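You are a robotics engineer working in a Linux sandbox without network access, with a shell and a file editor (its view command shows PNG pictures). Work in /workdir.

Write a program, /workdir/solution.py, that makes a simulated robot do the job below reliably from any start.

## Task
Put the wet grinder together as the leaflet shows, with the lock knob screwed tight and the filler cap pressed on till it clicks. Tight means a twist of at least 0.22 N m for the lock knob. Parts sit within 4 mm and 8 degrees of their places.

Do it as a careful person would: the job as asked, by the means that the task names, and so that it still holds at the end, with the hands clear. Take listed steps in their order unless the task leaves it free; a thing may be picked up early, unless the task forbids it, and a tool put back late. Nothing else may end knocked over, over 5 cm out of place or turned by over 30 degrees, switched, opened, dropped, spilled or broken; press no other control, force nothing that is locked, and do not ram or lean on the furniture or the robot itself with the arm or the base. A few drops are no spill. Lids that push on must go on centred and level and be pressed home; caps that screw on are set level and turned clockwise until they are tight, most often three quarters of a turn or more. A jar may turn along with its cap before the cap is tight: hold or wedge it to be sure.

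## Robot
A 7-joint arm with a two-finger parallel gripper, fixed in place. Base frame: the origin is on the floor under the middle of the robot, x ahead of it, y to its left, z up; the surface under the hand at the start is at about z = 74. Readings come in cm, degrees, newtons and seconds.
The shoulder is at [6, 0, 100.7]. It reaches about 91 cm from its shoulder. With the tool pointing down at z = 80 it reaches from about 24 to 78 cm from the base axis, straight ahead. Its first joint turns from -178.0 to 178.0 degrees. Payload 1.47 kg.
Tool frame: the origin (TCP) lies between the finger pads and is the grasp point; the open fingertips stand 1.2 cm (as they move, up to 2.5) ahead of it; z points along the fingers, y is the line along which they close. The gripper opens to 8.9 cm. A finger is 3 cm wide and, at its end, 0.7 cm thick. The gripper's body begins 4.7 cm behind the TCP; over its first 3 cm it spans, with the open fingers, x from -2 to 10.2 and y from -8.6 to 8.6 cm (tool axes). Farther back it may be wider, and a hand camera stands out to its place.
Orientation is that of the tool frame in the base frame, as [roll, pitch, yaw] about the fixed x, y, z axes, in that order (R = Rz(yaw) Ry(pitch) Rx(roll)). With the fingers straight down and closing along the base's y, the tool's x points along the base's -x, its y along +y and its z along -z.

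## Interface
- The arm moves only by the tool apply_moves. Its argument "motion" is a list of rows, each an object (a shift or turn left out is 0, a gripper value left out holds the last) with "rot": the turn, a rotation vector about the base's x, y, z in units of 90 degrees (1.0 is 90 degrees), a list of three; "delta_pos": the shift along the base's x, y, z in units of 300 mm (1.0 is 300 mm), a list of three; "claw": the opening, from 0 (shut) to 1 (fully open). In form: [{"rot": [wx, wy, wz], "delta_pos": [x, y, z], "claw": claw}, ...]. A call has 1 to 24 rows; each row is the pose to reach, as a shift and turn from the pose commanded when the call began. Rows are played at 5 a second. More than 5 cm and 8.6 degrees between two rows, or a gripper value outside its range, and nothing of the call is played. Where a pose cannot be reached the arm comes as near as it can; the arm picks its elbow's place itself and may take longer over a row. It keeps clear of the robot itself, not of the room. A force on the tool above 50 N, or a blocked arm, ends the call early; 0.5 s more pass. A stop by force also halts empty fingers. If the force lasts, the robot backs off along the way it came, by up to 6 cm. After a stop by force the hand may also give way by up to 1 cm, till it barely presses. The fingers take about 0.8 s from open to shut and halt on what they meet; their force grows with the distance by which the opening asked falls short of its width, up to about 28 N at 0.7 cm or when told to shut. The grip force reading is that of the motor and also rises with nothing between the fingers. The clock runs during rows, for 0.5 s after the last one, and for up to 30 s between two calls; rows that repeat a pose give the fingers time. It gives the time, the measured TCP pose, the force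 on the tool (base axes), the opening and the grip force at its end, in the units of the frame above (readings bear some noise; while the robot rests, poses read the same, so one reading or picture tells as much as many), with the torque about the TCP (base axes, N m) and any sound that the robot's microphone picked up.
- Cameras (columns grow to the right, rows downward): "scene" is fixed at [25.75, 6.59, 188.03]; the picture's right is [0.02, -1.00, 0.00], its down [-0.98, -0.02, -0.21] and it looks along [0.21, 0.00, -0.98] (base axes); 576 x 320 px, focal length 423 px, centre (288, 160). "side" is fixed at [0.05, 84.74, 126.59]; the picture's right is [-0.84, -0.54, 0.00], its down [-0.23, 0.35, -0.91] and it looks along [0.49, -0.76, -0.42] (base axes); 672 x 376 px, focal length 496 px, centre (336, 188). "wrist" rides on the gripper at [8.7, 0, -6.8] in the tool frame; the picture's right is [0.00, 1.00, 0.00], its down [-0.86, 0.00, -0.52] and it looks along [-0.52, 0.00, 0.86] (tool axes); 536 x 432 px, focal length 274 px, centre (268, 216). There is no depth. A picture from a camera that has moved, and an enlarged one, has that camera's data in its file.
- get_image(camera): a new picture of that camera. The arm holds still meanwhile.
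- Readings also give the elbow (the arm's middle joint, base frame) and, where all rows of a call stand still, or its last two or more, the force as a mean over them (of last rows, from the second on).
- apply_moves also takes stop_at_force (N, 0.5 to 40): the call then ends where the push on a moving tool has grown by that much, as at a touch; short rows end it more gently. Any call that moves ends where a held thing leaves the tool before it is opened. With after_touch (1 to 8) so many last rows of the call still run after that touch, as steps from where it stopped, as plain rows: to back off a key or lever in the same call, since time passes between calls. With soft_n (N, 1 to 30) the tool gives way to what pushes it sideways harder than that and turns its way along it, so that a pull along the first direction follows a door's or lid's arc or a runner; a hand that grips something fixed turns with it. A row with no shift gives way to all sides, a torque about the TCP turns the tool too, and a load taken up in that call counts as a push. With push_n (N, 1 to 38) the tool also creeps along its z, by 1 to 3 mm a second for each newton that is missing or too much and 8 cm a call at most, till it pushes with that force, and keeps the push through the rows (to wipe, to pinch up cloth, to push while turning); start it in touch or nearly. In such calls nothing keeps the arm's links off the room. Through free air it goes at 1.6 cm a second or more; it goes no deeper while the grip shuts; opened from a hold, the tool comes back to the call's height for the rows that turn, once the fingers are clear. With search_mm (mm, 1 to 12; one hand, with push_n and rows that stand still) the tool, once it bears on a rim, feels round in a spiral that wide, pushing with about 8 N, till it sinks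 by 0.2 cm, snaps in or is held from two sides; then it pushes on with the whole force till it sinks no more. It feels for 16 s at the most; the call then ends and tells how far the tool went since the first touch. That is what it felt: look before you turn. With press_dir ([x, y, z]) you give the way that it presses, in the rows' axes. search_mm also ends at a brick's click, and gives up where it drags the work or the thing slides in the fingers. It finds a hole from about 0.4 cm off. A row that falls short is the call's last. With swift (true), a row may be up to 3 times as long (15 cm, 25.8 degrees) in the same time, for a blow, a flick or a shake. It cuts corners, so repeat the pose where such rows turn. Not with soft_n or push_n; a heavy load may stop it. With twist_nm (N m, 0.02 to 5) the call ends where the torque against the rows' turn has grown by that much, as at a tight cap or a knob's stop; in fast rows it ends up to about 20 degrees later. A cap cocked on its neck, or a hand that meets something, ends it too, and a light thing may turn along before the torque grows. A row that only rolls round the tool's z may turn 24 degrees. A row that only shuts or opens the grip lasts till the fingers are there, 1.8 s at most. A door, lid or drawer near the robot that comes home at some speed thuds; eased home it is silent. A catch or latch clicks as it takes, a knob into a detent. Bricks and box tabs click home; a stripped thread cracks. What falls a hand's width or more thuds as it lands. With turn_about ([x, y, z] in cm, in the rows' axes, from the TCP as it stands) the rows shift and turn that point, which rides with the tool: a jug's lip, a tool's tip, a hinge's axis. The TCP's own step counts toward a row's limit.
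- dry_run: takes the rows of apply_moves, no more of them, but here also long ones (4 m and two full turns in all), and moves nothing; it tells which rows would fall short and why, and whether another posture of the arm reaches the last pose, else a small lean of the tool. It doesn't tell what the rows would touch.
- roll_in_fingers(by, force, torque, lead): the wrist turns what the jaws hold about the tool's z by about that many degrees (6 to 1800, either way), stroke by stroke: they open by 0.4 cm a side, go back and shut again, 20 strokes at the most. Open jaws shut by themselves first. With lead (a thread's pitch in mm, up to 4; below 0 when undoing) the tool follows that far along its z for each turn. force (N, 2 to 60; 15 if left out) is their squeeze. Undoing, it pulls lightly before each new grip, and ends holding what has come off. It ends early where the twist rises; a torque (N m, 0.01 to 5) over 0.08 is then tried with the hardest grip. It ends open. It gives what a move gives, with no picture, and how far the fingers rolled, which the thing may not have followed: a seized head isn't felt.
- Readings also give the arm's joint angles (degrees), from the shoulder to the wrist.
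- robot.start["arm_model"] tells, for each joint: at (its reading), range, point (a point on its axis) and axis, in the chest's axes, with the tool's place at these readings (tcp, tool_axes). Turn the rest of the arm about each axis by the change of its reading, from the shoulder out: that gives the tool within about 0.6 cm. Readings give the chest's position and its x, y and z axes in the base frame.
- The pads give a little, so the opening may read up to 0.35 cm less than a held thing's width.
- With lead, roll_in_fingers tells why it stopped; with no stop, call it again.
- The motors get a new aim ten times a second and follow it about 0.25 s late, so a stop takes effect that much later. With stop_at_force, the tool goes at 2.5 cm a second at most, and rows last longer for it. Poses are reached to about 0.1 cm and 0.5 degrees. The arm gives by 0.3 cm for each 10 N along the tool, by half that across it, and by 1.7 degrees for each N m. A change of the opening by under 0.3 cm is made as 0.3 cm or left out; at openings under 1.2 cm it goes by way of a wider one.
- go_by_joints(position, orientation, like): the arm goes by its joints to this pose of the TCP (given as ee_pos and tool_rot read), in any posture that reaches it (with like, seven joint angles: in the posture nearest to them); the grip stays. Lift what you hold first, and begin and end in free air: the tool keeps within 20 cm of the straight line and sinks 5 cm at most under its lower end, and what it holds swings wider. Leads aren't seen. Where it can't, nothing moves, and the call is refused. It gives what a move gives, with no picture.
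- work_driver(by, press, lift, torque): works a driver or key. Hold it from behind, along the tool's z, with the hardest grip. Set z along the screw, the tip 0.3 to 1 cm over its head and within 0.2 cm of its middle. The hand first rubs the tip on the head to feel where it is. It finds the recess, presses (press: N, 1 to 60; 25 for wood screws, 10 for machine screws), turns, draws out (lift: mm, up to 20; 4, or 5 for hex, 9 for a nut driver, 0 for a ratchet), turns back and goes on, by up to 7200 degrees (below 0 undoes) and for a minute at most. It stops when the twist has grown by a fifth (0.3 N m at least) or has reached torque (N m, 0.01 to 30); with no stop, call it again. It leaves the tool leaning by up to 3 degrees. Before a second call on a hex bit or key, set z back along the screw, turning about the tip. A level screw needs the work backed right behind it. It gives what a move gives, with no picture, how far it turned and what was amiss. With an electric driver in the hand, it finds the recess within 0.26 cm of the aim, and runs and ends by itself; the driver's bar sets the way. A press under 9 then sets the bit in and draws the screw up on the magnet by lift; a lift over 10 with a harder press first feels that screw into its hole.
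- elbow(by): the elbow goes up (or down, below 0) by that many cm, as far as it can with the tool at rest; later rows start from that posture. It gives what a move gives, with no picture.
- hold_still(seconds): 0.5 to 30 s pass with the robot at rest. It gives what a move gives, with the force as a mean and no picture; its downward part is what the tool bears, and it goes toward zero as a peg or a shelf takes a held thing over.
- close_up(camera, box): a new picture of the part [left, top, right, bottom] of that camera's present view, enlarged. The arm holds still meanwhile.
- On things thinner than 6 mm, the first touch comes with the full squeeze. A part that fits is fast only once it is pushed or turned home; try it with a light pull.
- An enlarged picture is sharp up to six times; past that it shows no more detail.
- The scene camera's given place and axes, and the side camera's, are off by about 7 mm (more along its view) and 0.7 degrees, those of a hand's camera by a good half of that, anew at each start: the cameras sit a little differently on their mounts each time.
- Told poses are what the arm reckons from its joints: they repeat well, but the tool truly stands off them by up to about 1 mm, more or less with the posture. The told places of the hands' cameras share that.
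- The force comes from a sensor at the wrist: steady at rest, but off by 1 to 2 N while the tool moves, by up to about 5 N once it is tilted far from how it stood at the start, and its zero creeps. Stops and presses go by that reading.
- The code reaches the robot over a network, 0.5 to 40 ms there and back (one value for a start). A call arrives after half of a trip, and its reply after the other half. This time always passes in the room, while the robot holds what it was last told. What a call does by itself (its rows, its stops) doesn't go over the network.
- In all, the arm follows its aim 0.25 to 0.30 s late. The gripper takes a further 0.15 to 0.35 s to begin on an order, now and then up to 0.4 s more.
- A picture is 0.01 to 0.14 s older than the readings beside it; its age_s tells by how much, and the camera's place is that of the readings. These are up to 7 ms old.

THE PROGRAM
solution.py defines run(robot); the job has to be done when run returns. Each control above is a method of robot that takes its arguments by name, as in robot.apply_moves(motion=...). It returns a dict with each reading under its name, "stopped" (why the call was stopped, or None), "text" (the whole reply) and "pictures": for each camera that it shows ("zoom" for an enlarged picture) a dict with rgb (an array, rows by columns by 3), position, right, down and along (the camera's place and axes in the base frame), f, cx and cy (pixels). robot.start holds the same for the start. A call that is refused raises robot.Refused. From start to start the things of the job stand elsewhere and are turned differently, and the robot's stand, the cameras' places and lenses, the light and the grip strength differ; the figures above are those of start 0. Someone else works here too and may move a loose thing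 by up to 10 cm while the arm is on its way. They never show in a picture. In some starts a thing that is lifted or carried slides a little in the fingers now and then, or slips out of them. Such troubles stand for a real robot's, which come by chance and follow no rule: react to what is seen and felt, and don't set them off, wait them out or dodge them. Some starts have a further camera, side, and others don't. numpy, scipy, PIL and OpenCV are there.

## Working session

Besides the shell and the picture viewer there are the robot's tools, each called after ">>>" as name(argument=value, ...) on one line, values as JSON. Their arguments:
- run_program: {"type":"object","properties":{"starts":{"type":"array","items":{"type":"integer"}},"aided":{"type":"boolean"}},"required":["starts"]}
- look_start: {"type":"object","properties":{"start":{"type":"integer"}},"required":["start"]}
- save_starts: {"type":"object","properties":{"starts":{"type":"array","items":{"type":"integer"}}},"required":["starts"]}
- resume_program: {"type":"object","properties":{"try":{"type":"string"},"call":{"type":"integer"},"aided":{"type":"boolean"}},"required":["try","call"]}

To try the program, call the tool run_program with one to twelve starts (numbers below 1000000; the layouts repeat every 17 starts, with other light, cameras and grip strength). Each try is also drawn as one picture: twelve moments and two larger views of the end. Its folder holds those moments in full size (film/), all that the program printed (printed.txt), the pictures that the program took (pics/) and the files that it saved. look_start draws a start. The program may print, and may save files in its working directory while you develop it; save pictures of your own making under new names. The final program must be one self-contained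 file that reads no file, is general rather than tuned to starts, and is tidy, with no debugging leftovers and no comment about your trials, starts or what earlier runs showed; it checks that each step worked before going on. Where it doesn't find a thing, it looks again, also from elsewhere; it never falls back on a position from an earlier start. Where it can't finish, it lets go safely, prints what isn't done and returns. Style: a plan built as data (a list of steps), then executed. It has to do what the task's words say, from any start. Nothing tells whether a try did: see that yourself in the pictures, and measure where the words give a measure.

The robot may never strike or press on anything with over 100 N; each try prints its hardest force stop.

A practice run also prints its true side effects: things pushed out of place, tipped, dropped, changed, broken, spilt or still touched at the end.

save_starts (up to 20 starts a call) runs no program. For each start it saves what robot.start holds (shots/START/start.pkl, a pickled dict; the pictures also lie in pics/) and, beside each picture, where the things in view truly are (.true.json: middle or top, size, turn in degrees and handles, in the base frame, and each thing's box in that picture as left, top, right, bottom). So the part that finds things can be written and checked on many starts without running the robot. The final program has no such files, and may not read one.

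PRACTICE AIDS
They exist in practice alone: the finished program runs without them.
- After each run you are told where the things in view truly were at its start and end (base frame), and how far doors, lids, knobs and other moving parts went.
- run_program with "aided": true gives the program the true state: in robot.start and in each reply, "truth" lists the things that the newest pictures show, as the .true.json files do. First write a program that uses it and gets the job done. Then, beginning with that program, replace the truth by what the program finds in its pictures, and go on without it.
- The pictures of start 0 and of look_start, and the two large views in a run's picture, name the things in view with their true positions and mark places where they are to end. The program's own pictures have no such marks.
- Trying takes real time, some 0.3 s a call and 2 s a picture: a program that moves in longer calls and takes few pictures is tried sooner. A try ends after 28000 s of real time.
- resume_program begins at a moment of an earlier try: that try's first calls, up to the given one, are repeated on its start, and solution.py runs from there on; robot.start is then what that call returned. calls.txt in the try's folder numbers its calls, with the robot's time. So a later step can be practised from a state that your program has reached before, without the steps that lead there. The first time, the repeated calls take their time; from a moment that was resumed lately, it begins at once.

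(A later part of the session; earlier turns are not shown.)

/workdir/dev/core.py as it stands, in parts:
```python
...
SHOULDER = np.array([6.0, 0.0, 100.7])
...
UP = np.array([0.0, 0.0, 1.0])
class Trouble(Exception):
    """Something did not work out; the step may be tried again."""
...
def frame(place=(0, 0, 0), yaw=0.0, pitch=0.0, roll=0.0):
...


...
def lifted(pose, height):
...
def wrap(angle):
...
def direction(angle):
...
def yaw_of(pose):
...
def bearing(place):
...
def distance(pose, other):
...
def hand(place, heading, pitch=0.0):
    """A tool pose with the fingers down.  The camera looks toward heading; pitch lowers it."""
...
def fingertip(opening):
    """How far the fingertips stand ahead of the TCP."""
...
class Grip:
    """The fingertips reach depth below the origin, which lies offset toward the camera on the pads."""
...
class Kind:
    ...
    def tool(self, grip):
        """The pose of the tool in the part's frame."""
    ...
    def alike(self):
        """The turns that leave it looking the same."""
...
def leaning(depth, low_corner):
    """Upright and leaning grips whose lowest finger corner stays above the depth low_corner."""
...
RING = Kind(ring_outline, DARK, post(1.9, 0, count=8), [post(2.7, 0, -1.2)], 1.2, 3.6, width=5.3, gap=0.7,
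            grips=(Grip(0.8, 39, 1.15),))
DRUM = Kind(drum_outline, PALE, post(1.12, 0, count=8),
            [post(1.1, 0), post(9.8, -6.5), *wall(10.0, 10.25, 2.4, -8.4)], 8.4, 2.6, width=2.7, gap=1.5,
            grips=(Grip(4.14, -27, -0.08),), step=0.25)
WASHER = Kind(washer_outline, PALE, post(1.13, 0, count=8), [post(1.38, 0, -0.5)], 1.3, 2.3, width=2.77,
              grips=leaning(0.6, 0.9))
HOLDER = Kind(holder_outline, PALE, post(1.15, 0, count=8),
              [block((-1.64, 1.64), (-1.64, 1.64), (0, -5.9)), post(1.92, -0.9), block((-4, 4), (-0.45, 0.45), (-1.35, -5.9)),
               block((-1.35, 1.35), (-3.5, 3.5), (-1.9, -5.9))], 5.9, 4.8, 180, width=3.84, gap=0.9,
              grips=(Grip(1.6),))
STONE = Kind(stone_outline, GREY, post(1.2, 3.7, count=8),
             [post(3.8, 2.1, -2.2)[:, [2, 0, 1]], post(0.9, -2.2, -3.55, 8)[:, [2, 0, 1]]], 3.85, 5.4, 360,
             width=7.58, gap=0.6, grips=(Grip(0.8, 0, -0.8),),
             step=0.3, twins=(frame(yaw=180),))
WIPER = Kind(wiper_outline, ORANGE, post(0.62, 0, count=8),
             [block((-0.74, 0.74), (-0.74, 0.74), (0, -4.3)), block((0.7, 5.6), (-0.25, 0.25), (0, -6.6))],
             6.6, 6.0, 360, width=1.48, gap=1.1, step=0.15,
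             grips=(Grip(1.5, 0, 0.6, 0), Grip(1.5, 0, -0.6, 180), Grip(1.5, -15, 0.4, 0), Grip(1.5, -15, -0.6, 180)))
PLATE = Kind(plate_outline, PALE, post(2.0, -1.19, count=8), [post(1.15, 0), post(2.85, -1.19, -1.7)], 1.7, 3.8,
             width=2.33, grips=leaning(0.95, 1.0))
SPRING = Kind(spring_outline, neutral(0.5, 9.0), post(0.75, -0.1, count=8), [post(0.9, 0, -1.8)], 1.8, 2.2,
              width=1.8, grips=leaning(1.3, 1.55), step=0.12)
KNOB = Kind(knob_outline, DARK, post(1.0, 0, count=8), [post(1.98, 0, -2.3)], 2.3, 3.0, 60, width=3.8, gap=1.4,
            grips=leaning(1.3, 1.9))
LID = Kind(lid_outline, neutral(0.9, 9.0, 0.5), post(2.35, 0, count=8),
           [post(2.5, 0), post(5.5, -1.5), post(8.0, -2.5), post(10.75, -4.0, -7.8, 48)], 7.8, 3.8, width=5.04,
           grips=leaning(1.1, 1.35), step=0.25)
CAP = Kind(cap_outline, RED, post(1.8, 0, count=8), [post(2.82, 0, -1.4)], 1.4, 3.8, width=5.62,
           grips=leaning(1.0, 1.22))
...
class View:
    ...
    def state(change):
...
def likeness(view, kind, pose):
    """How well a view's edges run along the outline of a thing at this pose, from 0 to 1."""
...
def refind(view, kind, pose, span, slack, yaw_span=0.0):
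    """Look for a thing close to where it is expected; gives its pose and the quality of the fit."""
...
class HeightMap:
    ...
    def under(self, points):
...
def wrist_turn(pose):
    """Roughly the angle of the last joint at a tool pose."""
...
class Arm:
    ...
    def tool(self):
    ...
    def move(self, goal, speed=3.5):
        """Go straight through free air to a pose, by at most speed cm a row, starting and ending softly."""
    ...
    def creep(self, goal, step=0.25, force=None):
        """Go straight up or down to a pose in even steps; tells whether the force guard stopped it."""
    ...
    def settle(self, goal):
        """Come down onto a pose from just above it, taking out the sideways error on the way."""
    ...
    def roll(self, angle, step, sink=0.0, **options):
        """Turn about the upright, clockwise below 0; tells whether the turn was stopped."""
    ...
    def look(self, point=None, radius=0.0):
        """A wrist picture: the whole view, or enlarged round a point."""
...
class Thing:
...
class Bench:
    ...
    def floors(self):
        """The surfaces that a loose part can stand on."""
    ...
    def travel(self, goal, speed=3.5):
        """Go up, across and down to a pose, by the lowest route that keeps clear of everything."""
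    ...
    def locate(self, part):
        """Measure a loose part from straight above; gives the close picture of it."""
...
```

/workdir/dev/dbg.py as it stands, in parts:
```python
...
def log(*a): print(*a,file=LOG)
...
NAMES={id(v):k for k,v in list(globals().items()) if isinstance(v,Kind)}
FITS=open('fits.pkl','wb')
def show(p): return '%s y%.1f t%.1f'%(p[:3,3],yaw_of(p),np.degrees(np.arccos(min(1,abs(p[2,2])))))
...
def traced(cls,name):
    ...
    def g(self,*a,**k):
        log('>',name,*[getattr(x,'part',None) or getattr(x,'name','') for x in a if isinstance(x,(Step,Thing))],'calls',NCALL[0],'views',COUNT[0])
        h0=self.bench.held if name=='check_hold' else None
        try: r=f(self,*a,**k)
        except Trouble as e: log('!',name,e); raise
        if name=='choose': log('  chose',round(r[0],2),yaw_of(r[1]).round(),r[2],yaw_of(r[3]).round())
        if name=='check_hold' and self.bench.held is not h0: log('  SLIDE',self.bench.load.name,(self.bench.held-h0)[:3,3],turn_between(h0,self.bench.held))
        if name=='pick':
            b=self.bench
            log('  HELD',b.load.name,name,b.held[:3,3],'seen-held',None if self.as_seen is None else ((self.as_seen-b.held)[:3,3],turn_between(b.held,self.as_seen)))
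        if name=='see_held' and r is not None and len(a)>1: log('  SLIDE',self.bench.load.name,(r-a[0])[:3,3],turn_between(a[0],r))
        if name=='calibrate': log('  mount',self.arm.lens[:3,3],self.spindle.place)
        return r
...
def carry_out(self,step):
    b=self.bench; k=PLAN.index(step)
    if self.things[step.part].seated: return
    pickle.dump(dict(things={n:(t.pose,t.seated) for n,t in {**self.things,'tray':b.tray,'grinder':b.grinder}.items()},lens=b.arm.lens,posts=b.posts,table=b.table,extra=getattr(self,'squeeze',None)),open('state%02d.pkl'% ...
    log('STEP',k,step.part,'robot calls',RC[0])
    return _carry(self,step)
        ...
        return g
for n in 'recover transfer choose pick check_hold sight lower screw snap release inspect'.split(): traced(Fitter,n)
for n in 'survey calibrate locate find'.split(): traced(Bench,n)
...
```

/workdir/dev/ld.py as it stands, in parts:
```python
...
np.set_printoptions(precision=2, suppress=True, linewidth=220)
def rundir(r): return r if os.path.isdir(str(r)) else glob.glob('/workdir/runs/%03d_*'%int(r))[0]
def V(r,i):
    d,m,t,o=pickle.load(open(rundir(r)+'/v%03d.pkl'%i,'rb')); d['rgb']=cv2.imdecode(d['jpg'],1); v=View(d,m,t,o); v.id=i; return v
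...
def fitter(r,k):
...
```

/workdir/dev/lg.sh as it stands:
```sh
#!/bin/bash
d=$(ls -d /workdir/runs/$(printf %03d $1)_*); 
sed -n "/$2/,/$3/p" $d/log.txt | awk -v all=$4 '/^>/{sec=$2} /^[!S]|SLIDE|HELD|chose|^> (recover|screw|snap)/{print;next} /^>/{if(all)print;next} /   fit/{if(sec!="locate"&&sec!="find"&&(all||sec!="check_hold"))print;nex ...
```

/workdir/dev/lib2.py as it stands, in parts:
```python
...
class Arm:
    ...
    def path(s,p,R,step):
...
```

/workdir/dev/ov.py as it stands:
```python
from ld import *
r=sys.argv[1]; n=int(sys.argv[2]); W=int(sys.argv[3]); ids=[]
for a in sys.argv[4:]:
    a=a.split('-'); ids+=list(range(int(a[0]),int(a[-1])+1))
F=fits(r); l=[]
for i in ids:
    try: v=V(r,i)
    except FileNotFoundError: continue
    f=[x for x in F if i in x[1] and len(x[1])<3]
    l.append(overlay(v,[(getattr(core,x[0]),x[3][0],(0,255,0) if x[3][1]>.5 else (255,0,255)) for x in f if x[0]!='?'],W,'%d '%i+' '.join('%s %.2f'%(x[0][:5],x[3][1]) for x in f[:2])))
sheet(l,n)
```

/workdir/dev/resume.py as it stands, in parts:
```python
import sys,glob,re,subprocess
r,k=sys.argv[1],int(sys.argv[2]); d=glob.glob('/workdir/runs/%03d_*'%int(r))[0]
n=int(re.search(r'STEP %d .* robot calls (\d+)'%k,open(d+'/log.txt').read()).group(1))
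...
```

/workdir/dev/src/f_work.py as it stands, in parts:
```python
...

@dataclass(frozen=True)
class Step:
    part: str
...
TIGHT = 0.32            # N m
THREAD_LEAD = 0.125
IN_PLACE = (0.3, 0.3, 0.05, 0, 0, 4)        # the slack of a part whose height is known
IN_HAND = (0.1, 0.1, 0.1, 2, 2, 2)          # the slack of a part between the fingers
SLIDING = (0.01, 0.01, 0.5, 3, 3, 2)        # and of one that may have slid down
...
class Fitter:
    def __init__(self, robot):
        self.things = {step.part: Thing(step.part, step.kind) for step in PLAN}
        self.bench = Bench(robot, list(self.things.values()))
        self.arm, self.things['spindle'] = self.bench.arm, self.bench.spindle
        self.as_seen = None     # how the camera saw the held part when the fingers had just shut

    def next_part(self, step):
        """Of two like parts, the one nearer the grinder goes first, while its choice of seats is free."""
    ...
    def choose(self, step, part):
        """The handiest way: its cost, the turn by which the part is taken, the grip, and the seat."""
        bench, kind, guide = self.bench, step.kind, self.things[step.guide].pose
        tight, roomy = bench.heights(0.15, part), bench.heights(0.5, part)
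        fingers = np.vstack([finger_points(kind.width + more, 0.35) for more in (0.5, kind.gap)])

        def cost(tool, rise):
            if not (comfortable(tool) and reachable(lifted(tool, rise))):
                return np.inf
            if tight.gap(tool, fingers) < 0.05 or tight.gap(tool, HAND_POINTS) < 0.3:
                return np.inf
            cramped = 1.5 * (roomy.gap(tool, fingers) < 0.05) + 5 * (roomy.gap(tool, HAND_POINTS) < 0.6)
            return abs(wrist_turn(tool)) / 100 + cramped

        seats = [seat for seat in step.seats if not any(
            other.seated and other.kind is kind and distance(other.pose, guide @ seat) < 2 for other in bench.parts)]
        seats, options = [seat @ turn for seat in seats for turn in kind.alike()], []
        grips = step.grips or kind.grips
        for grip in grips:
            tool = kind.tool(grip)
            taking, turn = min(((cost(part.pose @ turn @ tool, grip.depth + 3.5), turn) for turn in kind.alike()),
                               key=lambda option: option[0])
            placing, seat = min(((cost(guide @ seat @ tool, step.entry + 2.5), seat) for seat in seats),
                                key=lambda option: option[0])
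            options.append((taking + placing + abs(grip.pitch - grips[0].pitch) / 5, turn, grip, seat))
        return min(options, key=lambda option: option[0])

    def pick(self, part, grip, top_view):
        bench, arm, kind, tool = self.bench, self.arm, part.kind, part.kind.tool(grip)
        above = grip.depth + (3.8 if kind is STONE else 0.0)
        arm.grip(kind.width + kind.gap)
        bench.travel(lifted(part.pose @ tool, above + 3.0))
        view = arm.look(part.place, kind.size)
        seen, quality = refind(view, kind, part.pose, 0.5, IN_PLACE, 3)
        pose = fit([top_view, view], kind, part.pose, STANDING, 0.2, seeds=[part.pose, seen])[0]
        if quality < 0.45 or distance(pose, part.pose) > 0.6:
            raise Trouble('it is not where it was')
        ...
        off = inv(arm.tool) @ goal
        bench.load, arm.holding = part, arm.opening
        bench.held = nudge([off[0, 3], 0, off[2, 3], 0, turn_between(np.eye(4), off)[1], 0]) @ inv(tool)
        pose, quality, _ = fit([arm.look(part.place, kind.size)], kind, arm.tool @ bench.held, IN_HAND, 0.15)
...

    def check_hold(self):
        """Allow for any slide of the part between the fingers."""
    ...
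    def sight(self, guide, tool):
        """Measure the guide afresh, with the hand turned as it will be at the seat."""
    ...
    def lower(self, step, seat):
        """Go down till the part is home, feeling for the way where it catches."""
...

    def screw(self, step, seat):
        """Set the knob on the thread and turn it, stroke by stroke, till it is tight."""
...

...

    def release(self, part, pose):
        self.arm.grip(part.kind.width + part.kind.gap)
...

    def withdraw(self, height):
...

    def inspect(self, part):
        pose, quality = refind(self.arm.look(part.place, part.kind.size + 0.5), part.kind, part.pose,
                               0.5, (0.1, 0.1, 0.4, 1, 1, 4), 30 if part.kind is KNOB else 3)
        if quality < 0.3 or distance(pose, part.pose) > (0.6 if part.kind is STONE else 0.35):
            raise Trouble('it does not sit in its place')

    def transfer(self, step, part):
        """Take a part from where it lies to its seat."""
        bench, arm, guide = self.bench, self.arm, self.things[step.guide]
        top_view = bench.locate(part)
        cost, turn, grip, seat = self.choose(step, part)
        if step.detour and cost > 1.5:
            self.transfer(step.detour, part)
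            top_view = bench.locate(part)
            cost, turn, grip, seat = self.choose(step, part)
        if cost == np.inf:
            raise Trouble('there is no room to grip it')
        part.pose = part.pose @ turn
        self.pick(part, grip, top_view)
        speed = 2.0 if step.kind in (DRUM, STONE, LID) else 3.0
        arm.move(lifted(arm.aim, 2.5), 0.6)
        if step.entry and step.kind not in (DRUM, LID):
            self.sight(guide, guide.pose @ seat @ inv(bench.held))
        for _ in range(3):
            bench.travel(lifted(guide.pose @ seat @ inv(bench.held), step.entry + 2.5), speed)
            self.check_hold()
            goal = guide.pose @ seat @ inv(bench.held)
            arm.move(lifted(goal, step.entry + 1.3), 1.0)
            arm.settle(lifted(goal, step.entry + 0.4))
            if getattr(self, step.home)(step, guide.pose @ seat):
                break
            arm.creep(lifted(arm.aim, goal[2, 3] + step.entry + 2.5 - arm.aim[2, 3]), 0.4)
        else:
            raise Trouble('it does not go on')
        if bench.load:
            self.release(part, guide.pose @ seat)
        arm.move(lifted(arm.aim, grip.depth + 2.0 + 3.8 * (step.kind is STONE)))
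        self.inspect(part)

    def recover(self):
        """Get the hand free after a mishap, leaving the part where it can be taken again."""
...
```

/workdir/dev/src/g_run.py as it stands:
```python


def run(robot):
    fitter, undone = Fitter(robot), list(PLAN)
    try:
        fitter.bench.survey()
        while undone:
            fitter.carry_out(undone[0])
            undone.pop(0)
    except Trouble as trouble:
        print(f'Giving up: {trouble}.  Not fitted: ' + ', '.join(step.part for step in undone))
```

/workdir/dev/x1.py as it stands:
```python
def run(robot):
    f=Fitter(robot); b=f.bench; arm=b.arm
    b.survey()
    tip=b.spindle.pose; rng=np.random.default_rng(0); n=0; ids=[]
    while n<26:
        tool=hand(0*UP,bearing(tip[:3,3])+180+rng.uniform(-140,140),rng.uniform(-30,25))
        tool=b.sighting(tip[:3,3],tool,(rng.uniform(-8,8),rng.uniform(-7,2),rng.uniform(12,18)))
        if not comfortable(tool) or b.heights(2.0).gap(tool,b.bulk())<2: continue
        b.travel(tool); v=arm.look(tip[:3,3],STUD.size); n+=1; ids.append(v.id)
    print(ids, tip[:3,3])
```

```bash
cd /workdir/dev; cat ../runs/038_start0/base.txt; echo; grep STEP ../runs/038_start0/log.txt; ./lg.sh 39 "STEP 9" "xxxx"
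```

```text
296
STEP 7 second wiper robot calls 1
STEP 8 pressure plate robot calls 34
STEP 9 spring robot calls 71
STEP 9 spring robot
 chose 0.02 162.0 Grip(depth=1.3,pitch=0.0,offset=0.0,heading=0.0) -168.0
 fit SPRING [3] [ 59.65 -15.68 76.05] y162.0 t0.0 d [-0.04 -0. -0. ] q0.92
 fit SPRING [2,3] [ 59.77 -15.77 76.12] y162.1 t0.0 d [0.02 0.03 0.06] q0.89
 618.4 2 [59.79,-15.78,77.27] [179.7,0.0,-18.0] F [-0.6,0.1,-0.5] M [-0.01,-0.11,0.0] w 1.69 28.0
 fit SPRING [4] [ 59.75 -15.78 76.15] y162.0 t0.4 d [-0.01 -0. 0.04] q0.94
 HELD spring pick [-0.03 0. 1.15] seen-held (([-0.01, 0. ,-0.04]),([-0.06,-0.09, 0. ]))
 fit STUD [5] [44.31 10.31 97.31] y3.1 t0.0 d [-0.01 -0.01 -0. ] q1.00
 636.0 20 {sf: 4.0} [44.3,10.32,96.71] [179.7,0.1,15.2] F [-0.6,0.2,-0.5] M [-0.03,-0.11,0.01] w 1.69 27.9 
 fit SPRING [7] [44.18 10.37 95.98] y-164.9 t0.1 d [-0.01 -0. 0.06] q0.50
STEP 10 lock knob robot
 chose 5.7 -180.0 Grip(depth=1.3,pitch=-20,offset=np.float64(-0.8),heading=0.0) -180.0
 fit KNOB [10] [ 67.84 -10.06 76.65] y179.3 t0.0 d [ 0.02 -0.02 0.02] q0.84
 fit KNOB [9,10] [ 67.83 -10.05 76.63] y179.3 t0.0 d [ 0. -0.01 -0. ] q0.79
 655.9 2 [67.73,-10.03,77.82] [179.8,-19.7,-0.4] F [-0.6,0.0,-0.7] M [0.0,-0.15,0.0] w 3.82 28.0
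 fit KNOB [11] [ 67.85 -10.01 76.66] y179.4 t0.5 d [0.02 0.03 0.03] q0.82
 HELD lock knob pick [-0.31 0. 1.15] seen-held (([ 0.03,-0.03,-0.02]),([ 0.18,-0.49, 0.17]))
 fit STUD [12] [44.32 10.31 97.31] y3.1 t0.0 d [ 0.01 0. -0. ] q1.00
> screw lock knob
 675.8 11 {sf: 3} [44.24,10.28,100.02] [179.9,-19.4,3.3] F [-0.7,-0.1,-0.7] M [-0.03,-0.14,0.01] w 3.82 27.6 stopped in row 11: FORCE
 776.5 16 {'twist_nm': 0.32} [44.31,10.29,99.34] [-180.0,-0.2,-64.1] F [-0.6,0.1,-0.8] M [-0.04,-0.13,0.01] w 3.74 24.1 stopped in row 15: the torque grew by the amount asked
 fit KNOB [14] [44.34 10.25 98.16] y-164.8 t0.2 d [-0.04 -0. -0.01] q0.81
STEP 11 lid robot
 chose 0.03 -150.0 Grip(depth=1.1,pitch=0.0,offset=0.0,heading=0.0) -168.0
 fit LID [17] [63.44 37.28 81.86] y-150.0 t0.0 d [ 0.01 -0.03 -0.01] q0.92
 fit LID [16,17] [63.38 37.25 81.78] y-149.9 t0.0 d [ 0.01 0. -0.08] q0.91
 796.9 2 [63.36,37.21,82.91] [180.0,0.0,30.2] F [-1.1,0.2,-0.1] M [-0.24,-0.16,-0.04] w 5.04 27.9
 fit LID [18] [63.37 37.26 81.81] y-149.8 t0.4 d [-0.02 0.03 0.02] q0.96
 HELD lid pick [0.04 0. 1.13] seen-held (([-0. ,-0.03,-0.02]),([-0.04,-0.41, 0. ]))
 817.4 12 {sf: 4.0} [44.3,10.3,101.61] [-180.0,-0.1,14.9] F [-0.8,0.4,-0.3] M [-0.08,-0.14,-0.01] w 5.04 27.4 stopped in row 12: FORCE
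 fit LID [20] [ 44.38 10.33 100.59] y-164.9 t0.4 d [0.05 0.02 0.08] q0.87
STEP 12 filler cap robot
 chose 4.9 162.0 Grip(depth=np.float64(0.9634848925057484),pitch=-20,offset=np.float64(-0.8),heading=0.0) 90.0
 fit CAP [23] [ 67.42 -19.57 75.84] y162.0 t0.0 d [0.03 0. 0.03] q0.89
 fit CAP [22,23] [ 67.39 -19.57 75.81] y162.0 t0.0 d [ 0.01 0. -0. ] q0.80
 838.9 2 [67.41,-19.55,77.19] [-179.9,-19.9,-17.8] F [-0.7,0.4,-0.4] M [-0.06,-0.13,-0.02] w 5.62 27.9
 fit CAP [24] [ 67.46 -19.53 75.78] y162.2 t0.6 d [ 0.06 0.02 -0.03] q1.00
 HELD filler cap pick [-0.48 0. 1.29] seen-held (([ 0.04,-0.03, 0.05]),([-0.31,-0.52,-0.11]))
 fit LID [25] [ 44.33 10.32 100.51] y-164.9 t0.0 d [0.01 0.01 0. ] q1.00
> snap filler cap
 861.5 18 {sf: 12} [44.31,10.39,102.22] [179.8,-19.9,105.3] F [-1.2,-0.1,-2.0] M [-0.07,-0.11,-0.05] w 5.62 28.2 heard: snap stopped in row 18: FORCE
 fit CAP [27] [ 44.27 10.41 100.85] y-74.9 t0.5 d [0. 0.02 0.04] q0.97
```

View /workdir/runs/039_start0/film.png

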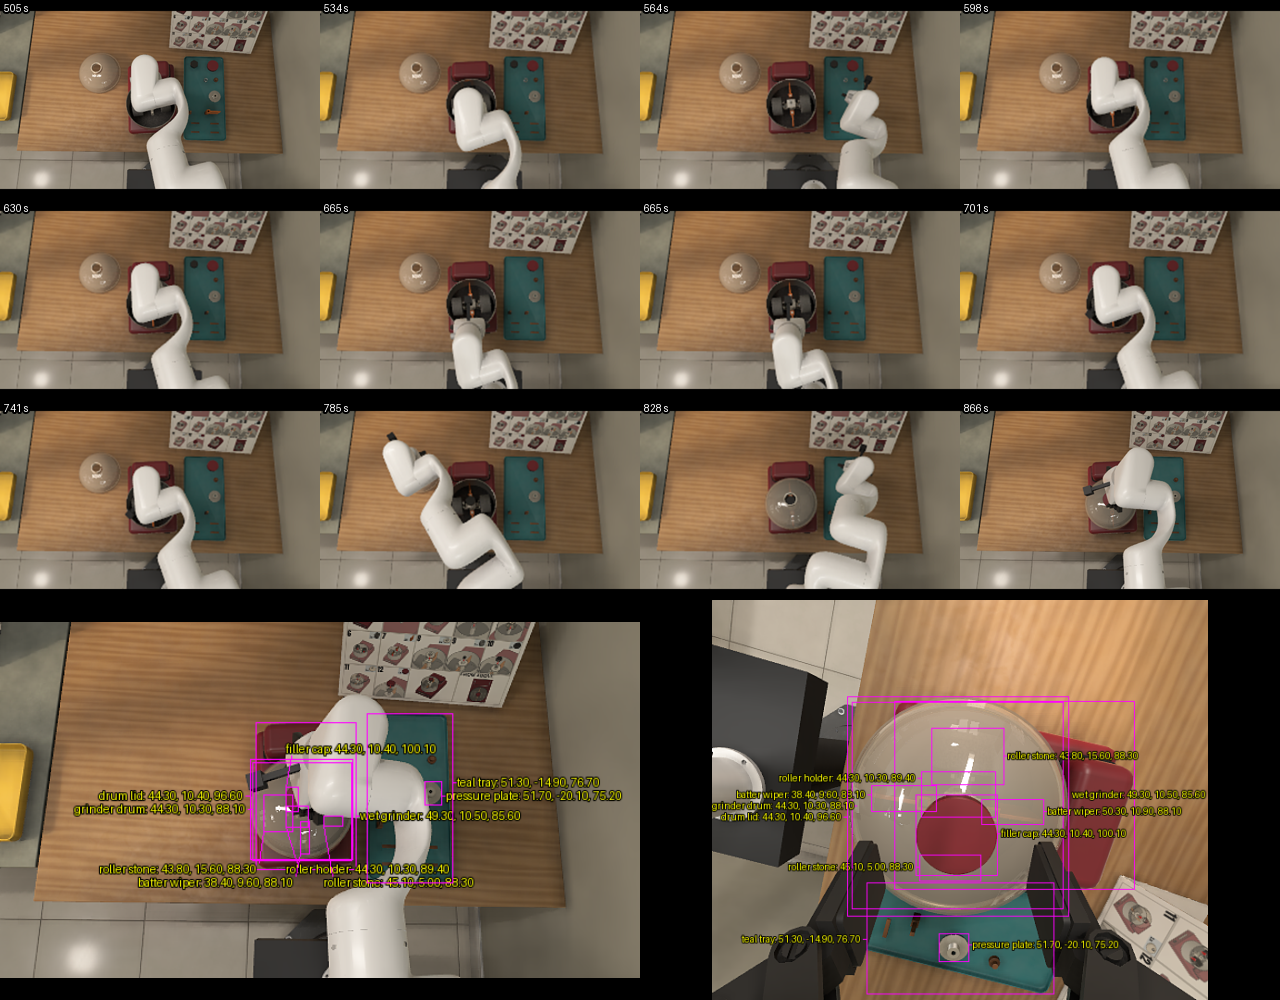

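```bash
cd /workdir/dev; ./lg.sh 38 "STEP 8" "STEP 9" | head -8; ls -t | head -60 | tr '\n' ' '; ls ../runs | tr '\n' ' '; python ov.py 39 4 380 5-7 14
```

```text
STEP 8 pressure plate robot
 chose 0.0 156.0 Grip(depth=0.95,pitch=0.0,offset=0.0,heading=0.0) -168.0
 fit PLATE [10,11] [ 51.67 -20.1 76.13] y156.0 t0.0 d [ 0.01 0.01 -0.01] q0.45
! pick it is not where it was
! transfer it is not where it was
> recover
 chose 0.0 0.0 Grip(depth=0.95,pitch=0.0,offset=0.0,heading=0.0) -168.0
 fit PLATE [13,14] [ 51.69 -20.06 76.07] y157.5 t0.0 d [ 0. -0. -0.07] q0.97
core.py x_res.py m1.png t8.py t7.py resume.py lg.sh dbg.py plan17.py t6.py src t5.py ld.py t4.py x1.py t3.py t2.py merit.py ov.py t1.py build.py m2.png m6.py chk.py vis0.py lib2.py m5.py m4.py m3.py m2.py m1.py P0.pkl cal0.py geo.py m3.png lib1.py lay.py lib0.py mont.py leaf_a.png leaf.png leaf_b.png sheet.txt sheet_side.png sheet_wrist.png sheet_scene.png sheet.py 002_start1 003_start0 004_start0 005_start0 006_start0 007_start0 008_start0 009_start0 010_start0 011_start0 012_start0 013_start0 014_start0 015_start0 016_start0 017_start0 018_start0 019_start0 020_start0 021_start0 022_start0 023_start1 023_start2 023_start3 023_start4 023_start5 023_start6 023_start7 023_start8 024_start2 025_start2 026_start1 026_start2 027_start10 027_start11 027_start12 027_start13 027_start14 027_start15 027_start16 027_start17 027_start18 027_start19 027_start23 027_start9 028_start15 028_start2 028_start6 029_start0 030_start0 031_start0 032_start3 033_start0 034_start0 035_start0 036_start0 037_start0 038_start0 039_start0 
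```

View /workdir/dev/m1.png

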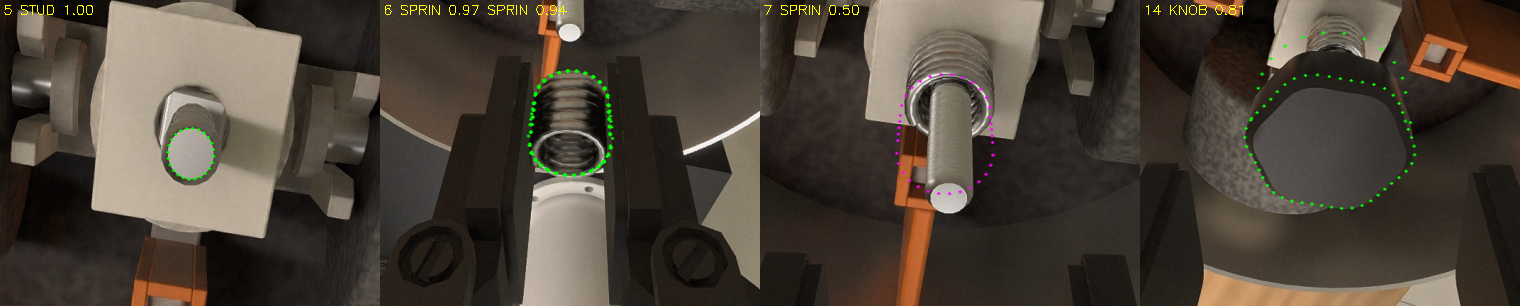

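```bash
cd /workdir; ls runs/028_start2; for r in 028_start2 028_start6 028_start15; do echo == $r; cat runs/$r/printed.txt | cut -c1-220 | head -40; done; ls runs/028_start2/*.py dev/x1.py 2>/dev/null
```

```text
calls.txt
film
film.png
pics
printed.txt
solution.py
== 028_start2

grip 20.8 tilt 22
tilted 0.08 t 20 F -8.1 w 2.72  | up 0.51 t 22 F -13.4 w 2.6  | side 0.5 t 22 F -13.3 w 2.6  | back 0.53 t 22 F -13.3 w 2.6  | dn 0.51 t 22 F -13.2 w 2.6  | up 0.51 t 22 F -13.4 w 2.6  | dn 0.5 t 21 F -4.3 w 2.64  | 
grip 21.0 tilt 0
up 1.24 t 0 F -13.3 w 2.6  | side 7.05 t 0 F 0.3 w 0.0 stopped in row 16: the he | 
== 028_start6

grip 21.5 tilt 22
tilted 0.03 t 21 F -9.1 w 2.73  | up 0.21 t 21 F -13.6 w 2.73  | side 0.4 t 21 F -13.1 w 2.65  | back 0.5 t 22 F -13.3 w 2.6  | dn 0.51 t 22 F -13.1 w 2.6  | up 0.54 t 22 F -13.5 w 2.6  | dn 0.49 t 21 F -9.3 w 2.65  | 
grip 22.2 tilt 0
up 2.61 t 0 F -15.4 w 2.65  | side 3.51 t 6 F -7.7 w 2.67  | back 7.05 t 0 F -0.2 w 0.0 stopped in row 6: the hel | 
== 028_start15

grip 21.9 tilt 22
tilted -0.02 t 20 F -7.9 w 2.67  | up 0.08 t 22 F -13.2 w 2.64  | side 0.04 t 21 F -13.2 w 2.64  | back 0.07 t 21 F -13.3 w 2.64  | dn 0.1 t 21 F -13.1 w 2.64  | up 0.05 t 22 F -13.3 w 2.64  | dn 0.06 t 21 F -13.1 w 2.64
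grip 21.9 tilt 0
up 0.03 t 1 F -13.3 w 2.61  | side 0.37 t 9 F -3.6 w 2.73  | back 0.45 t 2 F -13.4 w 2.61  | dn 0.61 t 1 F -13.3 w 2.61  | up 0.58 t 1 F -13.3 w 2.61  | dn 0.65 t 0 F 3.1 w 2.61  | 
dev/x1.py
runs/028_start2/solution.py
```

```bash
cd /workdir; tail -60 runs/028_start2/solution.py | cut -c1-200; for r in runs/027_start*; do echo $r $(grep -v '^$' $r/printed.txt | head -3 | cut -c1-170); done
```

```text
    for rng in rngs:
        E=[edges(p,he(P),f(P,cam(p,he(P))[0]),rng) for p,f in obs]
        def res(x,split=False):
            Q=dict(P); Q.update(zip(free,x)); h=he(Q)
            r=[(((gproj(p,h,f(Q,cam(p,h)[0])[:,:3])-e)*n).sum(1))*ok for (p,f),(e,n,ok) in zip(obs,E)]
            return r if split else np.concatenate(r+([[(Q[k]-v)*w for k,(v,w) in prior.items()]] if prior else []))
        s=least_squares(res,[P[k] for k in free],loss='cauchy',f_scale=max(1,rng/4),max_nfev=12,diff_step=None)
        P.update(zip(free,s.x))
    if verbose: print('med res',[(p['name'],round(float(np.median(abs(r))),1)) for (p,f),r in zip(obs,res(s.x,True))])
    return P
def draw(P,obs,out,n=5,W=360):
    h=np.array([P['h%d'%i] for i in range(6)]); l=[]
    for p,f in obs:
        im=p['rgb'][:,:,::-1].copy(); s=W/im.shape[1]; im=cv2.resize(im,None,fx=s,fy=s,interpolation=cv2.INTER_AREA)
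        for u,v in (gproj(p,h,f(P,cam(p,h)[0])[:,:3])+.5)*s-.5:
            if abs(u)<5e3 and abs(v)<5e3: cv2.circle(im,(int(u*16),int(v*16)),14,(0,255,0),-1,cv2.LINE_AA,4)
        cv2.putText(im,p['name'],(3,14),0,0.5,(0,255,255),1); l.append(im)
    while len(l)%n: l.append(np.zeros_like(l[0]))
    cv2.imwrite(out,np.vstack([np.hstack(l[i:i+n]) for i in range(0,len(l),n)]))
def tri(ps,he,uvs):
    A=0;b=0
    for p,uv in zip(ps,uvs):
        C,d=ray(p,he,uv); M=np.eye(3)-np.outer(d,d); A=A+M;b=b+M@C
    return np.linalg.solve(A,b)

HE={'h0': 0.23003950574509702, 'h1': 0.03891426580897647, 'h2': -0.002205532570573639, 'h3': 0.4631680914915381, 'h4': -0.19325952685345563, 'h5': -0.339100192376813}
def fitpose(name,M,x,y,z,a,free,rngs=(20,12,8,4)):
    P=dict(HE,x=x,y=y,z=z,a=a); f=lambda P,C: place(M,P['x'],P['y'],P['z'],P['a'])
    fit(P,free,[(load(name+'.pkl'),f)],rngs); r=np.array([P[k] for k in 'xyza']); print(name,r); return r
HOLD=np.vstack([rect(1.636,1.636,0)]+[rect(.387,.387,-1.347,(s*3.6,0),3,.3) for s in(1,-1)])
def drum(robot):
    for c in ('wrist','scene'):
        t=[x for x in robot.get_image(camera=c)['truth'] if x['name']=='grinder drum']
        if t: return t[0]
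def smooth(a,f,n=24):
    p0,R0=a.p,a.R; t=np.arange(1,n+1)/n; t=t-np.sin(2*np.pi*t)/2/np.pi*0.0; t=3*t*t-2*t**3
    q0,Q0=f(0)
    return a.rows([dict(delta_pos=((q-q0)/30).tolist(),rot=((Q*Q0.inv()).as_rotvec()/(np.pi/2)).tolist()) for q,Q in map(f,t)])
def run(robot):
    a=Arm(robot)
    d=drum(robot); top=np.array(d['centre'][:2]+[82.45]); h=az(top)+180
    a.grip(4.2); a.home(top+[0,0,20],down(h,-27))
    for tilt in (22,0):
        d=drum(robot); top=np.array(d['centre'][:2]+[82.45])
        R=down(h,-27); p=top-2.2*Z-R.apply([.8,0,.75])
        a.go(p+6*Z,R); a.go(p,R,step=.5,stop_at_force=6); a.grip(0); p=a.p
        c0=a.R.inv().apply(np.array(d['centre'])-a.p); ax=a.R.inv().apply(Z)
        def rep(tag):
            d=drum(robot); print(tag,round(-(a.R.inv().apply(np.array(d['centre'])-a.p)-c0)@ax,2),'t',d['tilt'],'F',a.last['force'][2],'w',a.last['width'],(a.last['stopped'] or '')[:25],end=' | ')
        print('\ngrip',a.last['grasp_force'],'tilt',tilt)
        y=R.apply([0,1,0]); piv=np.array([top[0],top[1],74])-10*y; u=np.cross(y,Z)
        def tl(t):
            Q=Rot.from_rotvec(u*np.radians(tilt*t)); return piv+Q.apply(p-piv),Q*R
        if tilt: smooth(a,tl); rep('tilted')
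        q,Q=tl(1)
        for nm,v in (('up',7*Z),('side',10*y),('back',-10*y),('dn',-5*Z),('up',5*Z),('dn',-7*Z)):
            smooth(a,lambda t:(q+v*t,Q),24 if abs(v[2])>6 else 16); q=q+v; rep(nm)
            if a.last['width']<1: return
        if tilt: smooth(a,lambda t:tl(1-t))
        a.grip(4.2); a.go(a.p+8*Z)
runs/027_start10 20.2 ['scene', 'wrist', 'side']
runs/027_start11 20.4 ['scene', 'wrist', 'side']
runs/027_start12 19.3 ['scene', 'wrist', 'side']
runs/027_start13 21.5 ['scene', 'wrist', 'side']
runs/027_start14 20.8 ['scene', 'wrist', 'side']
runs/027_start15 17.7 ['scene', 'wrist', 'side']
runs/027_start16 18.4 ['scene', 'wrist', 'side']
runs/027_start17 20.5 ['scene', 'wrist', 'side']
runs/027_start18 22.9 ['scene', 'wrist', 'side']
runs/027_start19 22.5 ['scene', 'wrist', 'side']
runs/027_start23 17.7 ['scene', 'wrist', 'side']
runs/027_start9 21.4 ['scene', 'wrist', 'side']
```

```bash
cd /workdir/dev; ./lg.sh 36 "STEP 1" "STEP 2" 1 | tail -32; ./lg.sh 37 "STEP 6" "STEP 7"
```

```text
 129.5 3 [38.99,36.9,85.94] [-179.8,-27.1,47.9] F [-0.2,0.2,0.2] M [-0.01,-0.03,-0.01] w 4.18 0.0 
 130.4 2 [38.96,36.89,85.46] [-179.7,-27.0,47.9] F [0.0,0.1,-0.2] M [0.0,-0.01,0.0] w 4.18 0.1 
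 131.4 2 [39.07,36.83,85.13] [-179.7,-27.0,47.9] F [0.0,0.0,-0.1] M [0.01,0.0,0.01] w 4.18 0.1 
 135.1 16 {sf: 5} [39.08,36.83,80.58] [-179.7,-27.0,47.9] F [-0.1,0.1,-0.1] M [-0.01,-0.02,0.0] w 4.18 0.0 
 136.7 2 [39.06,36.84,80.58] [-179.8,-27.0,48.0] F [-1.1,0.6,0.1] M [-0.15,-0.14,0.01] w 2.74 27.8
> see_held
 fit DRUM [23] [39.76 37.69 82.43] y-131.9 t0.6 d [-0.01 0.08 -0.04] q0.98
 HELD drum pick [ 1.79 0. -1.21] seen-held (([ 0.03,-0.06, 0.06]),([-0.13,-0.58,-0.07]))
 139.6 8 [39.08,36.84,83.04] [-179.7,-26.7,47.9] F [0.0,-0.1,-13.5] M [-0.08,0.06,0.01] w 2.59 28.0 
 144.6 18 [39.12,36.78,105.46] [-179.7,-26.5,47.8] F [0.1,-0.1,-13.5] M [-0.09,0.09,0.01] w 2.59 27.8 
 149.7 22 [43.31,10.08,106.32] [179.9,-26.7,15.2] F [-0.1,0.0,-13.3] M [-0.04,0.12,0.0] w 2.59 28.2 
> check_hold
> see_held
 fit DRUM [24] [ 44.39 10.39 107.98] y-164.8 t0.3 d [ 0.02 -0.04 -0.19] q0.92
 fit DRUM [24] [ 44.44 10.41 108.09] y-164.9 t1.6 d [-0.03 -0.05 -0.04] q0.83
 SLIDE drum [-0.07 0.04 0.17] [0.18 0.58 0.09]
 HELD drum check_hold [ 1.72 0.04 -1.03] seen-held (([ 0.03,-0.06, 0.06]),([-0.13,-0.58,-0.07]))
 151.2 4 [43.25,10.11,105.33] [179.9,-26.3,15.1] F [0.1,-0.2,-13.4] M [0.0,0.13,0.02] w 2.59 28.1 
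 152.2 2 [43.27,10.08,104.72] [179.9,-26.3,15.1] F [0.1,0.0,-13.3] M [-0.03,0.14,0.01] w 2.59 27.8 
 153.1 2 [43.19,10.06,104.47] [179.9,-26.3,15.1] F [0.1,-0.1,-13.1] M [-0.03,0.15,0.01] w 2.59 27.8 
> lower drum
 158.5 24 {sf: 8.0} [43.23,10.04,99.7] [179.9,-26.3,15.2] F [-0.1,-0.1,-13.3] M [-0.03,0.11,0.01] w 2.59 27.7 
 163.8 24 {sf: 8.0} [43.21,10.02,94.99] [179.9,-26.4,15.2] F [0.7,0.2,-13.2] M [-0.03,0.07,0.0] w 2.59 28.1 
 169.9 24 {sf: 8.0} [43.23,10.03,90.11] [179.9,-26.2,15.2] F [-0.1,-0.1,-13.7] M [-0.02,0.1,0.01] w 2.59 28.2 
 171.4 5 {sf: 8.0} [43.29,10.05,89.54] [179.9,-26.6,15.2] F [-1.9,-0.5,-6.5] M [-0.02,0.12,0.01] w 2.59 28.3 
> release drum
 174.6 2 [43.06,10.03,89.41] [179.9,-26.5,15.1] F [-0.1,0.0,-0.4] M [0.01,-0.04,0.01] w 4.21 0.0
 176.5 7 {sf: 8} [43.27,10.02,92.19] [179.9,-26.5,15.1] F [-0.3,0.0,-0.6] M [0.02,-0.06,0.0] w 4.21 0.1 
 177.9 4 [43.24,10.02,98.33] [179.9,-26.6,15.1] F [-0.2,0.0,-0.4] M [0.0,-0.06,-0.01] w 4.21 0.0 
> inspect drum
 fit DRUM [25] [44.31 10.34 91.16] y-164.9 t0.0 d [0.02 0.03 0.1 ] q0.85
STEP 2 nylon washer robot
STEP 6 first wiper robot
 chose 2.33 0.0 Grip(depth=1.5,pitch=0,offset=-0.6,heading=180) -180.0
 fit WIPER [34,35] [43.35 -7.59 81.04] y-90.6 t0.0 d [ 0.01 -0. -0.03] q0.72
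 479.2 2 [43.42,-8.19,82.04] [-179.9,0.3,-90.6] F [-0.6,0.5,-0.7] M [-0.07,-0.11,0.01] w 1.51 27.9
 fit WIPER [36] [43.42 -7.64 81.01] y-90.2 t0.1 d [-0.01 -0.04 -0.03] q0.63
 HELD first wiper pick [-0.59 0. 1. ] seen-held (([0.04,0.01,0.03]),([-0.14,-0.13,-0.36]))
 fit HOLDER [37] [44.29 10.29 92.41] y-170.5 t0.0 d [ 0.02 -0.01 0. ] q0.93
 SLIDE first wiper [ 0. -0. 0.33] [-0. -2.75 -0.22]
 502.1 23 {sf: 4.0} [48.26,10.98,92.8] [-179.9,-2.0,9.5] F [-2.1,-0.1,2.4] M [-0.04,0.01,0.0] w 1.48 27.8 
 fit WIPER [39] [47.92 10.95 91.51] y9.5 t0.1 d [ 0.02 -0. 0.1 ] q0.83
STEP 7 second wiper robot
```

```bash
cd /workdir/dev; cp -r src src_038; python - <<'E'
p='src/f_work.py'; s=open(p).read()
a=s.index('@dataclass(frozen=True)\nclass Step'); b=s.index('TIGHT = ')
s=s[:a]+'''PARTS = {'drive ring': RING, 'drum': DRUM, 'nylon washer': WASHER, 'roller holder': HOLDER,
         'first stone': STONE, 'second stone': STONE, 'first wiper': WIPER, 'second wiper': WIPER,
         'pressure plate': PLATE, 'spring': SPRING, 'lock knob': KNOB, 'lid': LID, 'filler cap': CAP}


@dataclass(frozen=True)
class Step:
    action: str                 # the method of Fitter that does it
    part: str
    guide: str                  # the thing from which the seat is measured
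    seats: tuple                # poses of the part in the guide's frame; any free one will do
    entry: float = 0.0          # the part first meets the others this far above its seat
    guard: float = 4.0          # the force, in N, that counts as a touch
    play: float = 0.4           # a touch this far above the seat counts as home
    grips: tuple = ()           # in place of the kind's own
    detour: 'Step' = None       # where to set the part down first if there is little room to grip it


def on_axis(height, yaw=0.0):
    return (frame(height * UP, yaw),)


def either_side(angle, radius, height):
    return tuple(frame(yaw=a) @ frame((radius, 0, height)) for a in (angle, angle + 180))


RING_ASIDE = Step('place', 'drive ring', 'spindle', (frame((0, -7.0, -14.7)),), grips=leaning(0.95, 1.0))

PLAN = [
    Step('place', 'drive ring', 'spindle', on_axis(-14.7), 15.9, detour=RING_ASIDE),
    Step('place', 'drum', 'spindle', on_axis(-6.25), 14.7, guard=8.0),
    Step('place', 'nylon washer', 'spindle', on_axis(-5.8), 6.3),
    Step('place', 'roller holder', 'spindle', on_axis(-4.9), 10.8),
    Step('place', 'first stone', 'roller holder', either_side(90, 5.75, -4.1), 6.2),
    Step('place', 'second stone', 'roller holder', either_side(90, 5.75, -4.1), 6.2),
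    Step('place', 'first wiper', 'roller holder', either_side(0, 3.6, -1.0), 3.9, guard=6.0, play=0.2),
    Step('place', 'second wiper', 'roller holder', either_side(0, 3.6, -1.0), 3.9, guard=6.0, play=0.2),
    Step('align', 'roller holder', 'spindle', on_axis(-4.9, 1.5), grips=(Grip(0.75),)),
    Step('place', 'pressure plate', 'spindle', on_axis(-3.2), 4.9),
    Step('place', 'spring', 'spindle', on_axis(-1.4), 3.2),
    Step('place', 'lock knob', 'spindle', on_axis(1.66), 0.7, guard=3.0, play=0.3),
    Step('tighten', 'lock knob', 'spindle', on_axis(0.85), 0.8, grips=(Grip(1.5),)),
    Step('place', 'lid', 'spindle', on_axis(3.2), 1.5),
    Step('place', 'filler cap', 'lid', on_axis(0.3), 1.1, guard=12.0),
    Step('press', 'filler cap', 'lid', on_axis(0.3), guard=16.0),
]

'''+s[b:]
s=s.replace("{step.part: Thing(step.part, step.kind) for step in PLAN}","{name: Thing(name, kind) for name, kind in PARTS.items()}")
s=s.replace("bench, kind, guide = self.bench, step.kind, self","bench, kind, guide = self.bench, part.kind, self")
a=s.index('    def screw'); b=s.index('    def release')
s=s[:a]+s[b:]
a=s.index('    def inspect'); 
s=s[:a]+'''    def inspect(self, part):
        """Make sure that a part which was let go sits where it should."""
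        view = self.arm.look(part.place, part.kind.size + 0.5)
        pose, quality = refind(view, part.kind, part.pose, 0.5, SEATED, 30 if part.kind is KNOB else 3)
        if quality * likeness(view, part.kind, pose) < 0.1 or distance(pose, part.pose) > (0.6 if part.kind is STONE else 0.35):
            raise Trouble('it does not sit in its place')

    def transfer(self, step, part):
        """Take a part from where it lies to its seat."""
        bench, arm, guide, kind = self.bench, self.arm, self.things[step.guide], part.kind
        top_view = bench.locate(part)
        cost, turn, grip, seat = self.choose(step, part)
        if step.detour and cost > 1.5:
            self.transfer(step.detour, part)
            top_view = bench.locate(part)
            cost, turn, grip, seat = self.choose(step, part)
        if cost == np.inf:
            raise Trouble('there is no room to grip it')
        part.pose = part.pose @ turn
        self.pick(part, grip, top_view)
        speed = 2.0 if kind in (DRUM, STONE, LID) else 3.0
        arm.move(lifted(arm.aim, 2.5), 0.6)
        if step.entry and kind not in (DRUM, LID):
            self.sight(guide, guide.pose @ seat @ inv(bench.held))
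        for _ in range(3):
            bench.travel(lifted(guide.pose @ seat @ inv(bench.held), step.entry + 2.5), speed)
            self.check_hold()
            goal = guide.pose @ seat @ inv(bench.held)
            arm.move(lifted(goal, step.entry + 1.3), 1.0)
            arm.settle(lifted(goal, step.entry + 0.4))
            if self.lower(step, guide.pose @ seat):
                break
            arm.creep(lifted(arm.aim, goal[2, 3] + step.entry + 2.5 - arm.aim[2, 3]), 0.4)
        else:
            raise Trouble('it does not go on')
        self.release(part, guide.pose @ seat)
        arm.move(lifted(arm.aim, grip.depth + 2.0 + 3.8 * (kind is STONE)))
        self.inspect(part)

    def reach_round(self, goal, opening):
        """Bring the open fingers down round a seated part."""
        self.arm.grip(opening)
        self.bench.travel(lifted(goal, 4.0))
        self.arm.creep(lifted(goal, 2.3), 0.6)
        self.arm.settle(lifted(goal, 1.9))
        if self.arm.creep(goal, 0.3, force=5):
            raise Trouble('the fingers met something on the way down')

    # The actions of the plan.

    def place(self, step):
        part = self.next_part(step)
        self.transfer(step, part)
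        part.seated = True

    def align(self, step):
        """Turn the holder within its play on the spindle till its pegs lie along the grinder."""
        arm, holder, opening = self.arm, self.things[step.part], 4.3
        seat = min((self.things[step.guide].pose @ step.seats[0] @ turn for turn in HOLDER.alike()),
                   key=lambda pose: abs(wrist_turn(pose @ HOLDER.tool(step.grips[0]))))
        for _ in range(4):
            self.sight(holder, seat @ HOLDER.tool(step.grips[0]))
            error = wrap(2 * (yaw_of(seat) - yaw_of(holder.pose))) / 2
            if abs(error) < 1.3:
                return
            self.reach_round(seat @ frame(yaw=-error) @ HOLDER.tool(step.grips[0]), opening)
            arm.grip(0)
            arm.roll(error, 1.5, twist_nm=0.5)
            arm.grip(opening)
            self.withdraw(3.0)
            holder.pose = seat
        raise Trouble('it does not stay in line')

    def tighten(self, step):
        """Turn the knob, stroke by stroke, till two strokes running end at the twist that is wanted."""
        arm, knob, stops = self.arm, self.things[step.part], 0
        seat, opening = self.things[step.guide].pose @ step.seats[0], KNOB.width + KNOB.gap
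        wound = frame(seat[:3, 3], bearing(seat[:3, 3]) + 180 + STROKE / 2) @ KNOB.tool(step.grips[0])
        self.reach_round(lifted(wound, step.entry), opening)
        for _ in range(16):
            arm.grip(0)
            angle, step_angle = (-40, 2.5) if stops else (-STROKE, 15.5)
            before = arm.state['joint angles'][6]
            stopped = arm.roll(angle, step_angle, THREAD_LEAD * -angle / 360, twist_nm=TIGHT)
            stops = stops + 1 if stopped and 'torque' in arm.state['stopped'] else 0
            arm.grip(opening)
            if stops == 2:
                knob.pose = frame(seat[:3, 3], yaw_of(arm.tool))
                self.withdraw(step.grips[0].depth + 5.0)
                return self.inspect(knob)
            arm.roll(abs(arm.state['joint angles'][6] - before), 20)
        raise Trouble('the knob does not get tight')

    def press(self, step):
        """Press the cap with the fingertips if it has not clicked yet."""
        arm, cap = self.arm, self.things[step.part]
        if 'snap' in arm.sounds:
            return
        goal = hand(cap.place + fingertip(2.0) * UP, bearing(cap.place) + 180)
        arm.grip(2.0)
        self.bench.travel(lifted(goal, 3.0))
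        arm.creep(lifted(goal, 0.8), 0.5)
        arm.creep(lifted(goal, -0.9), 0.1, force=step.guard)
        self.withdraw(5.0)
        if 'snap' not in arm.sounds:
            raise Trouble('it does not click')

    # When something goes wrong.

    def recover(self):
        """Get the hand free after a mishap, leaving the part where it can be taken again."""
        bench, arm, part = self.bench, self.arm, self.bench.load
        if part and arm.holding:
            goal = part.pose @ inv(bench.held)
            bench.travel(lifted(goal, 2.5), 2.0)
            arm.creep(lifted(goal, -0.1), 0.25, force=4)
            self.release(part, part.pose)
        elif part:
            pose = arm.tool @ bench.held
            floor = bench.floors().under(pose[:3, 3])
            self.release(part, frame((*pose[:2, 3], floor + part.kind.height), yaw_of(pose)))
        else:
            arm.grip(arm.opening + 1.0)
            self.withdraw(3.0)

    def carry_out(self, step):
        for _ in range(5):
            try:
                return getattr(self, step.action)(step)
            except Trouble as trouble:
                print(f'{step.action} {step.part}: {trouble}')
                self.recover()
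        raise Trouble(f'could not {step.action} the {step.part}')

    def stand_clear(self):
        place = self.arm.tool[:3, 3]
        self.bench.travel(hand(SHOULDER + 34 * direction(bearing(place)) + 18 * UP, bearing(place) + 180, -15))


'''
s=s.replace("THREAD_LEAD = 0.125\n","THREAD_LEAD = 0.125\nSTROKE = 245.0\n")
s=s.replace("IN_HAND = (0.1","SEATED = (0.1, 0.1, 0.4, 1, 1, 4)\nIN_HAND = (0.1")
s=s.replace("        bench.load, arm.holding = part, arm.opening\n","        bench.load, arm.holding, arm.sounds = part, arm.opening, ''\n")
open(p,'w').write(s)
p='src/g_run.py'; s=open(p).read()
s=s.replace("            undone.pop(0)\n","            undone.pop(0)\n        fitter.stand_clear()\n")
open(p,'w').write(s)
p='dbg.py'; s=open(p).read()
s=s.replace("    if self.things[step.part].seated: return\n","    if k<globals().get('_K',0): return\n")
s=s.replace("lower screw snap release","lower align tighten press release")
s=s.replace("log('STEP',k,step.part,","log('STEP',k,step.action,step.part,")
s=s.replace("FITS=open","_lk=likeness\ndef likeness(view,kind,pose):\n    r=_lk(view,kind,pose); LK[0]=r; return r\nLK=[0]\nFITS=open")
s=s.replace("        except Trouble as e: log('!',name,e); raise\n","        except Trouble as e: log('!',name,e,'lk %.2f'%LK[0]); raise\n        if name=='inspect': log('  SEEN lk %.2f'%LK[0])\n")
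open(p,'w').write(s)
p='lg.sh'; s=open(p).read()
s=s.replace('screw|snap','align|tighten|press').replace('sec=="screw"||sec=="snap"','sec=="align"||sec=="press"').replace('HELD|','HELD|SEEN|')
s=s.replace('$(printf %03d $1)_*)','$(printf %03d ${1%%:*})_start$([[ $1 == *:* ]] && echo ${1##*:} || echo "*"))')
open(p,'w').write(s)
p='ld.py'; s=open(p).read()
s=s.replace("def rundir(r): return r if os.path.isdir(str(r)) else glob.glob('/workdir/runs/%03d_*'%int(r))[0]","def rundir(r):\n    a,_,b=str(r).partition(':'); return glob.glob('/workdir/runs/%03d_start%s'%(int(a),b or '*'))[0]")
open(p,'w').write(s)
p='resume.py'; s=open(p).read()
s=s.replace("d=glob.glob('/workdir/runs/%03d_*'%int(r))[0]","a,_,b=r.partition(':'); d=glob.glob('/workdir/runs/%03d_start%s'%(int(a),b or '*'))[0]")
open(p,'w').write(s)
E
python build.py dbg.py; python -c "import core"
```

```text
(no output)
```

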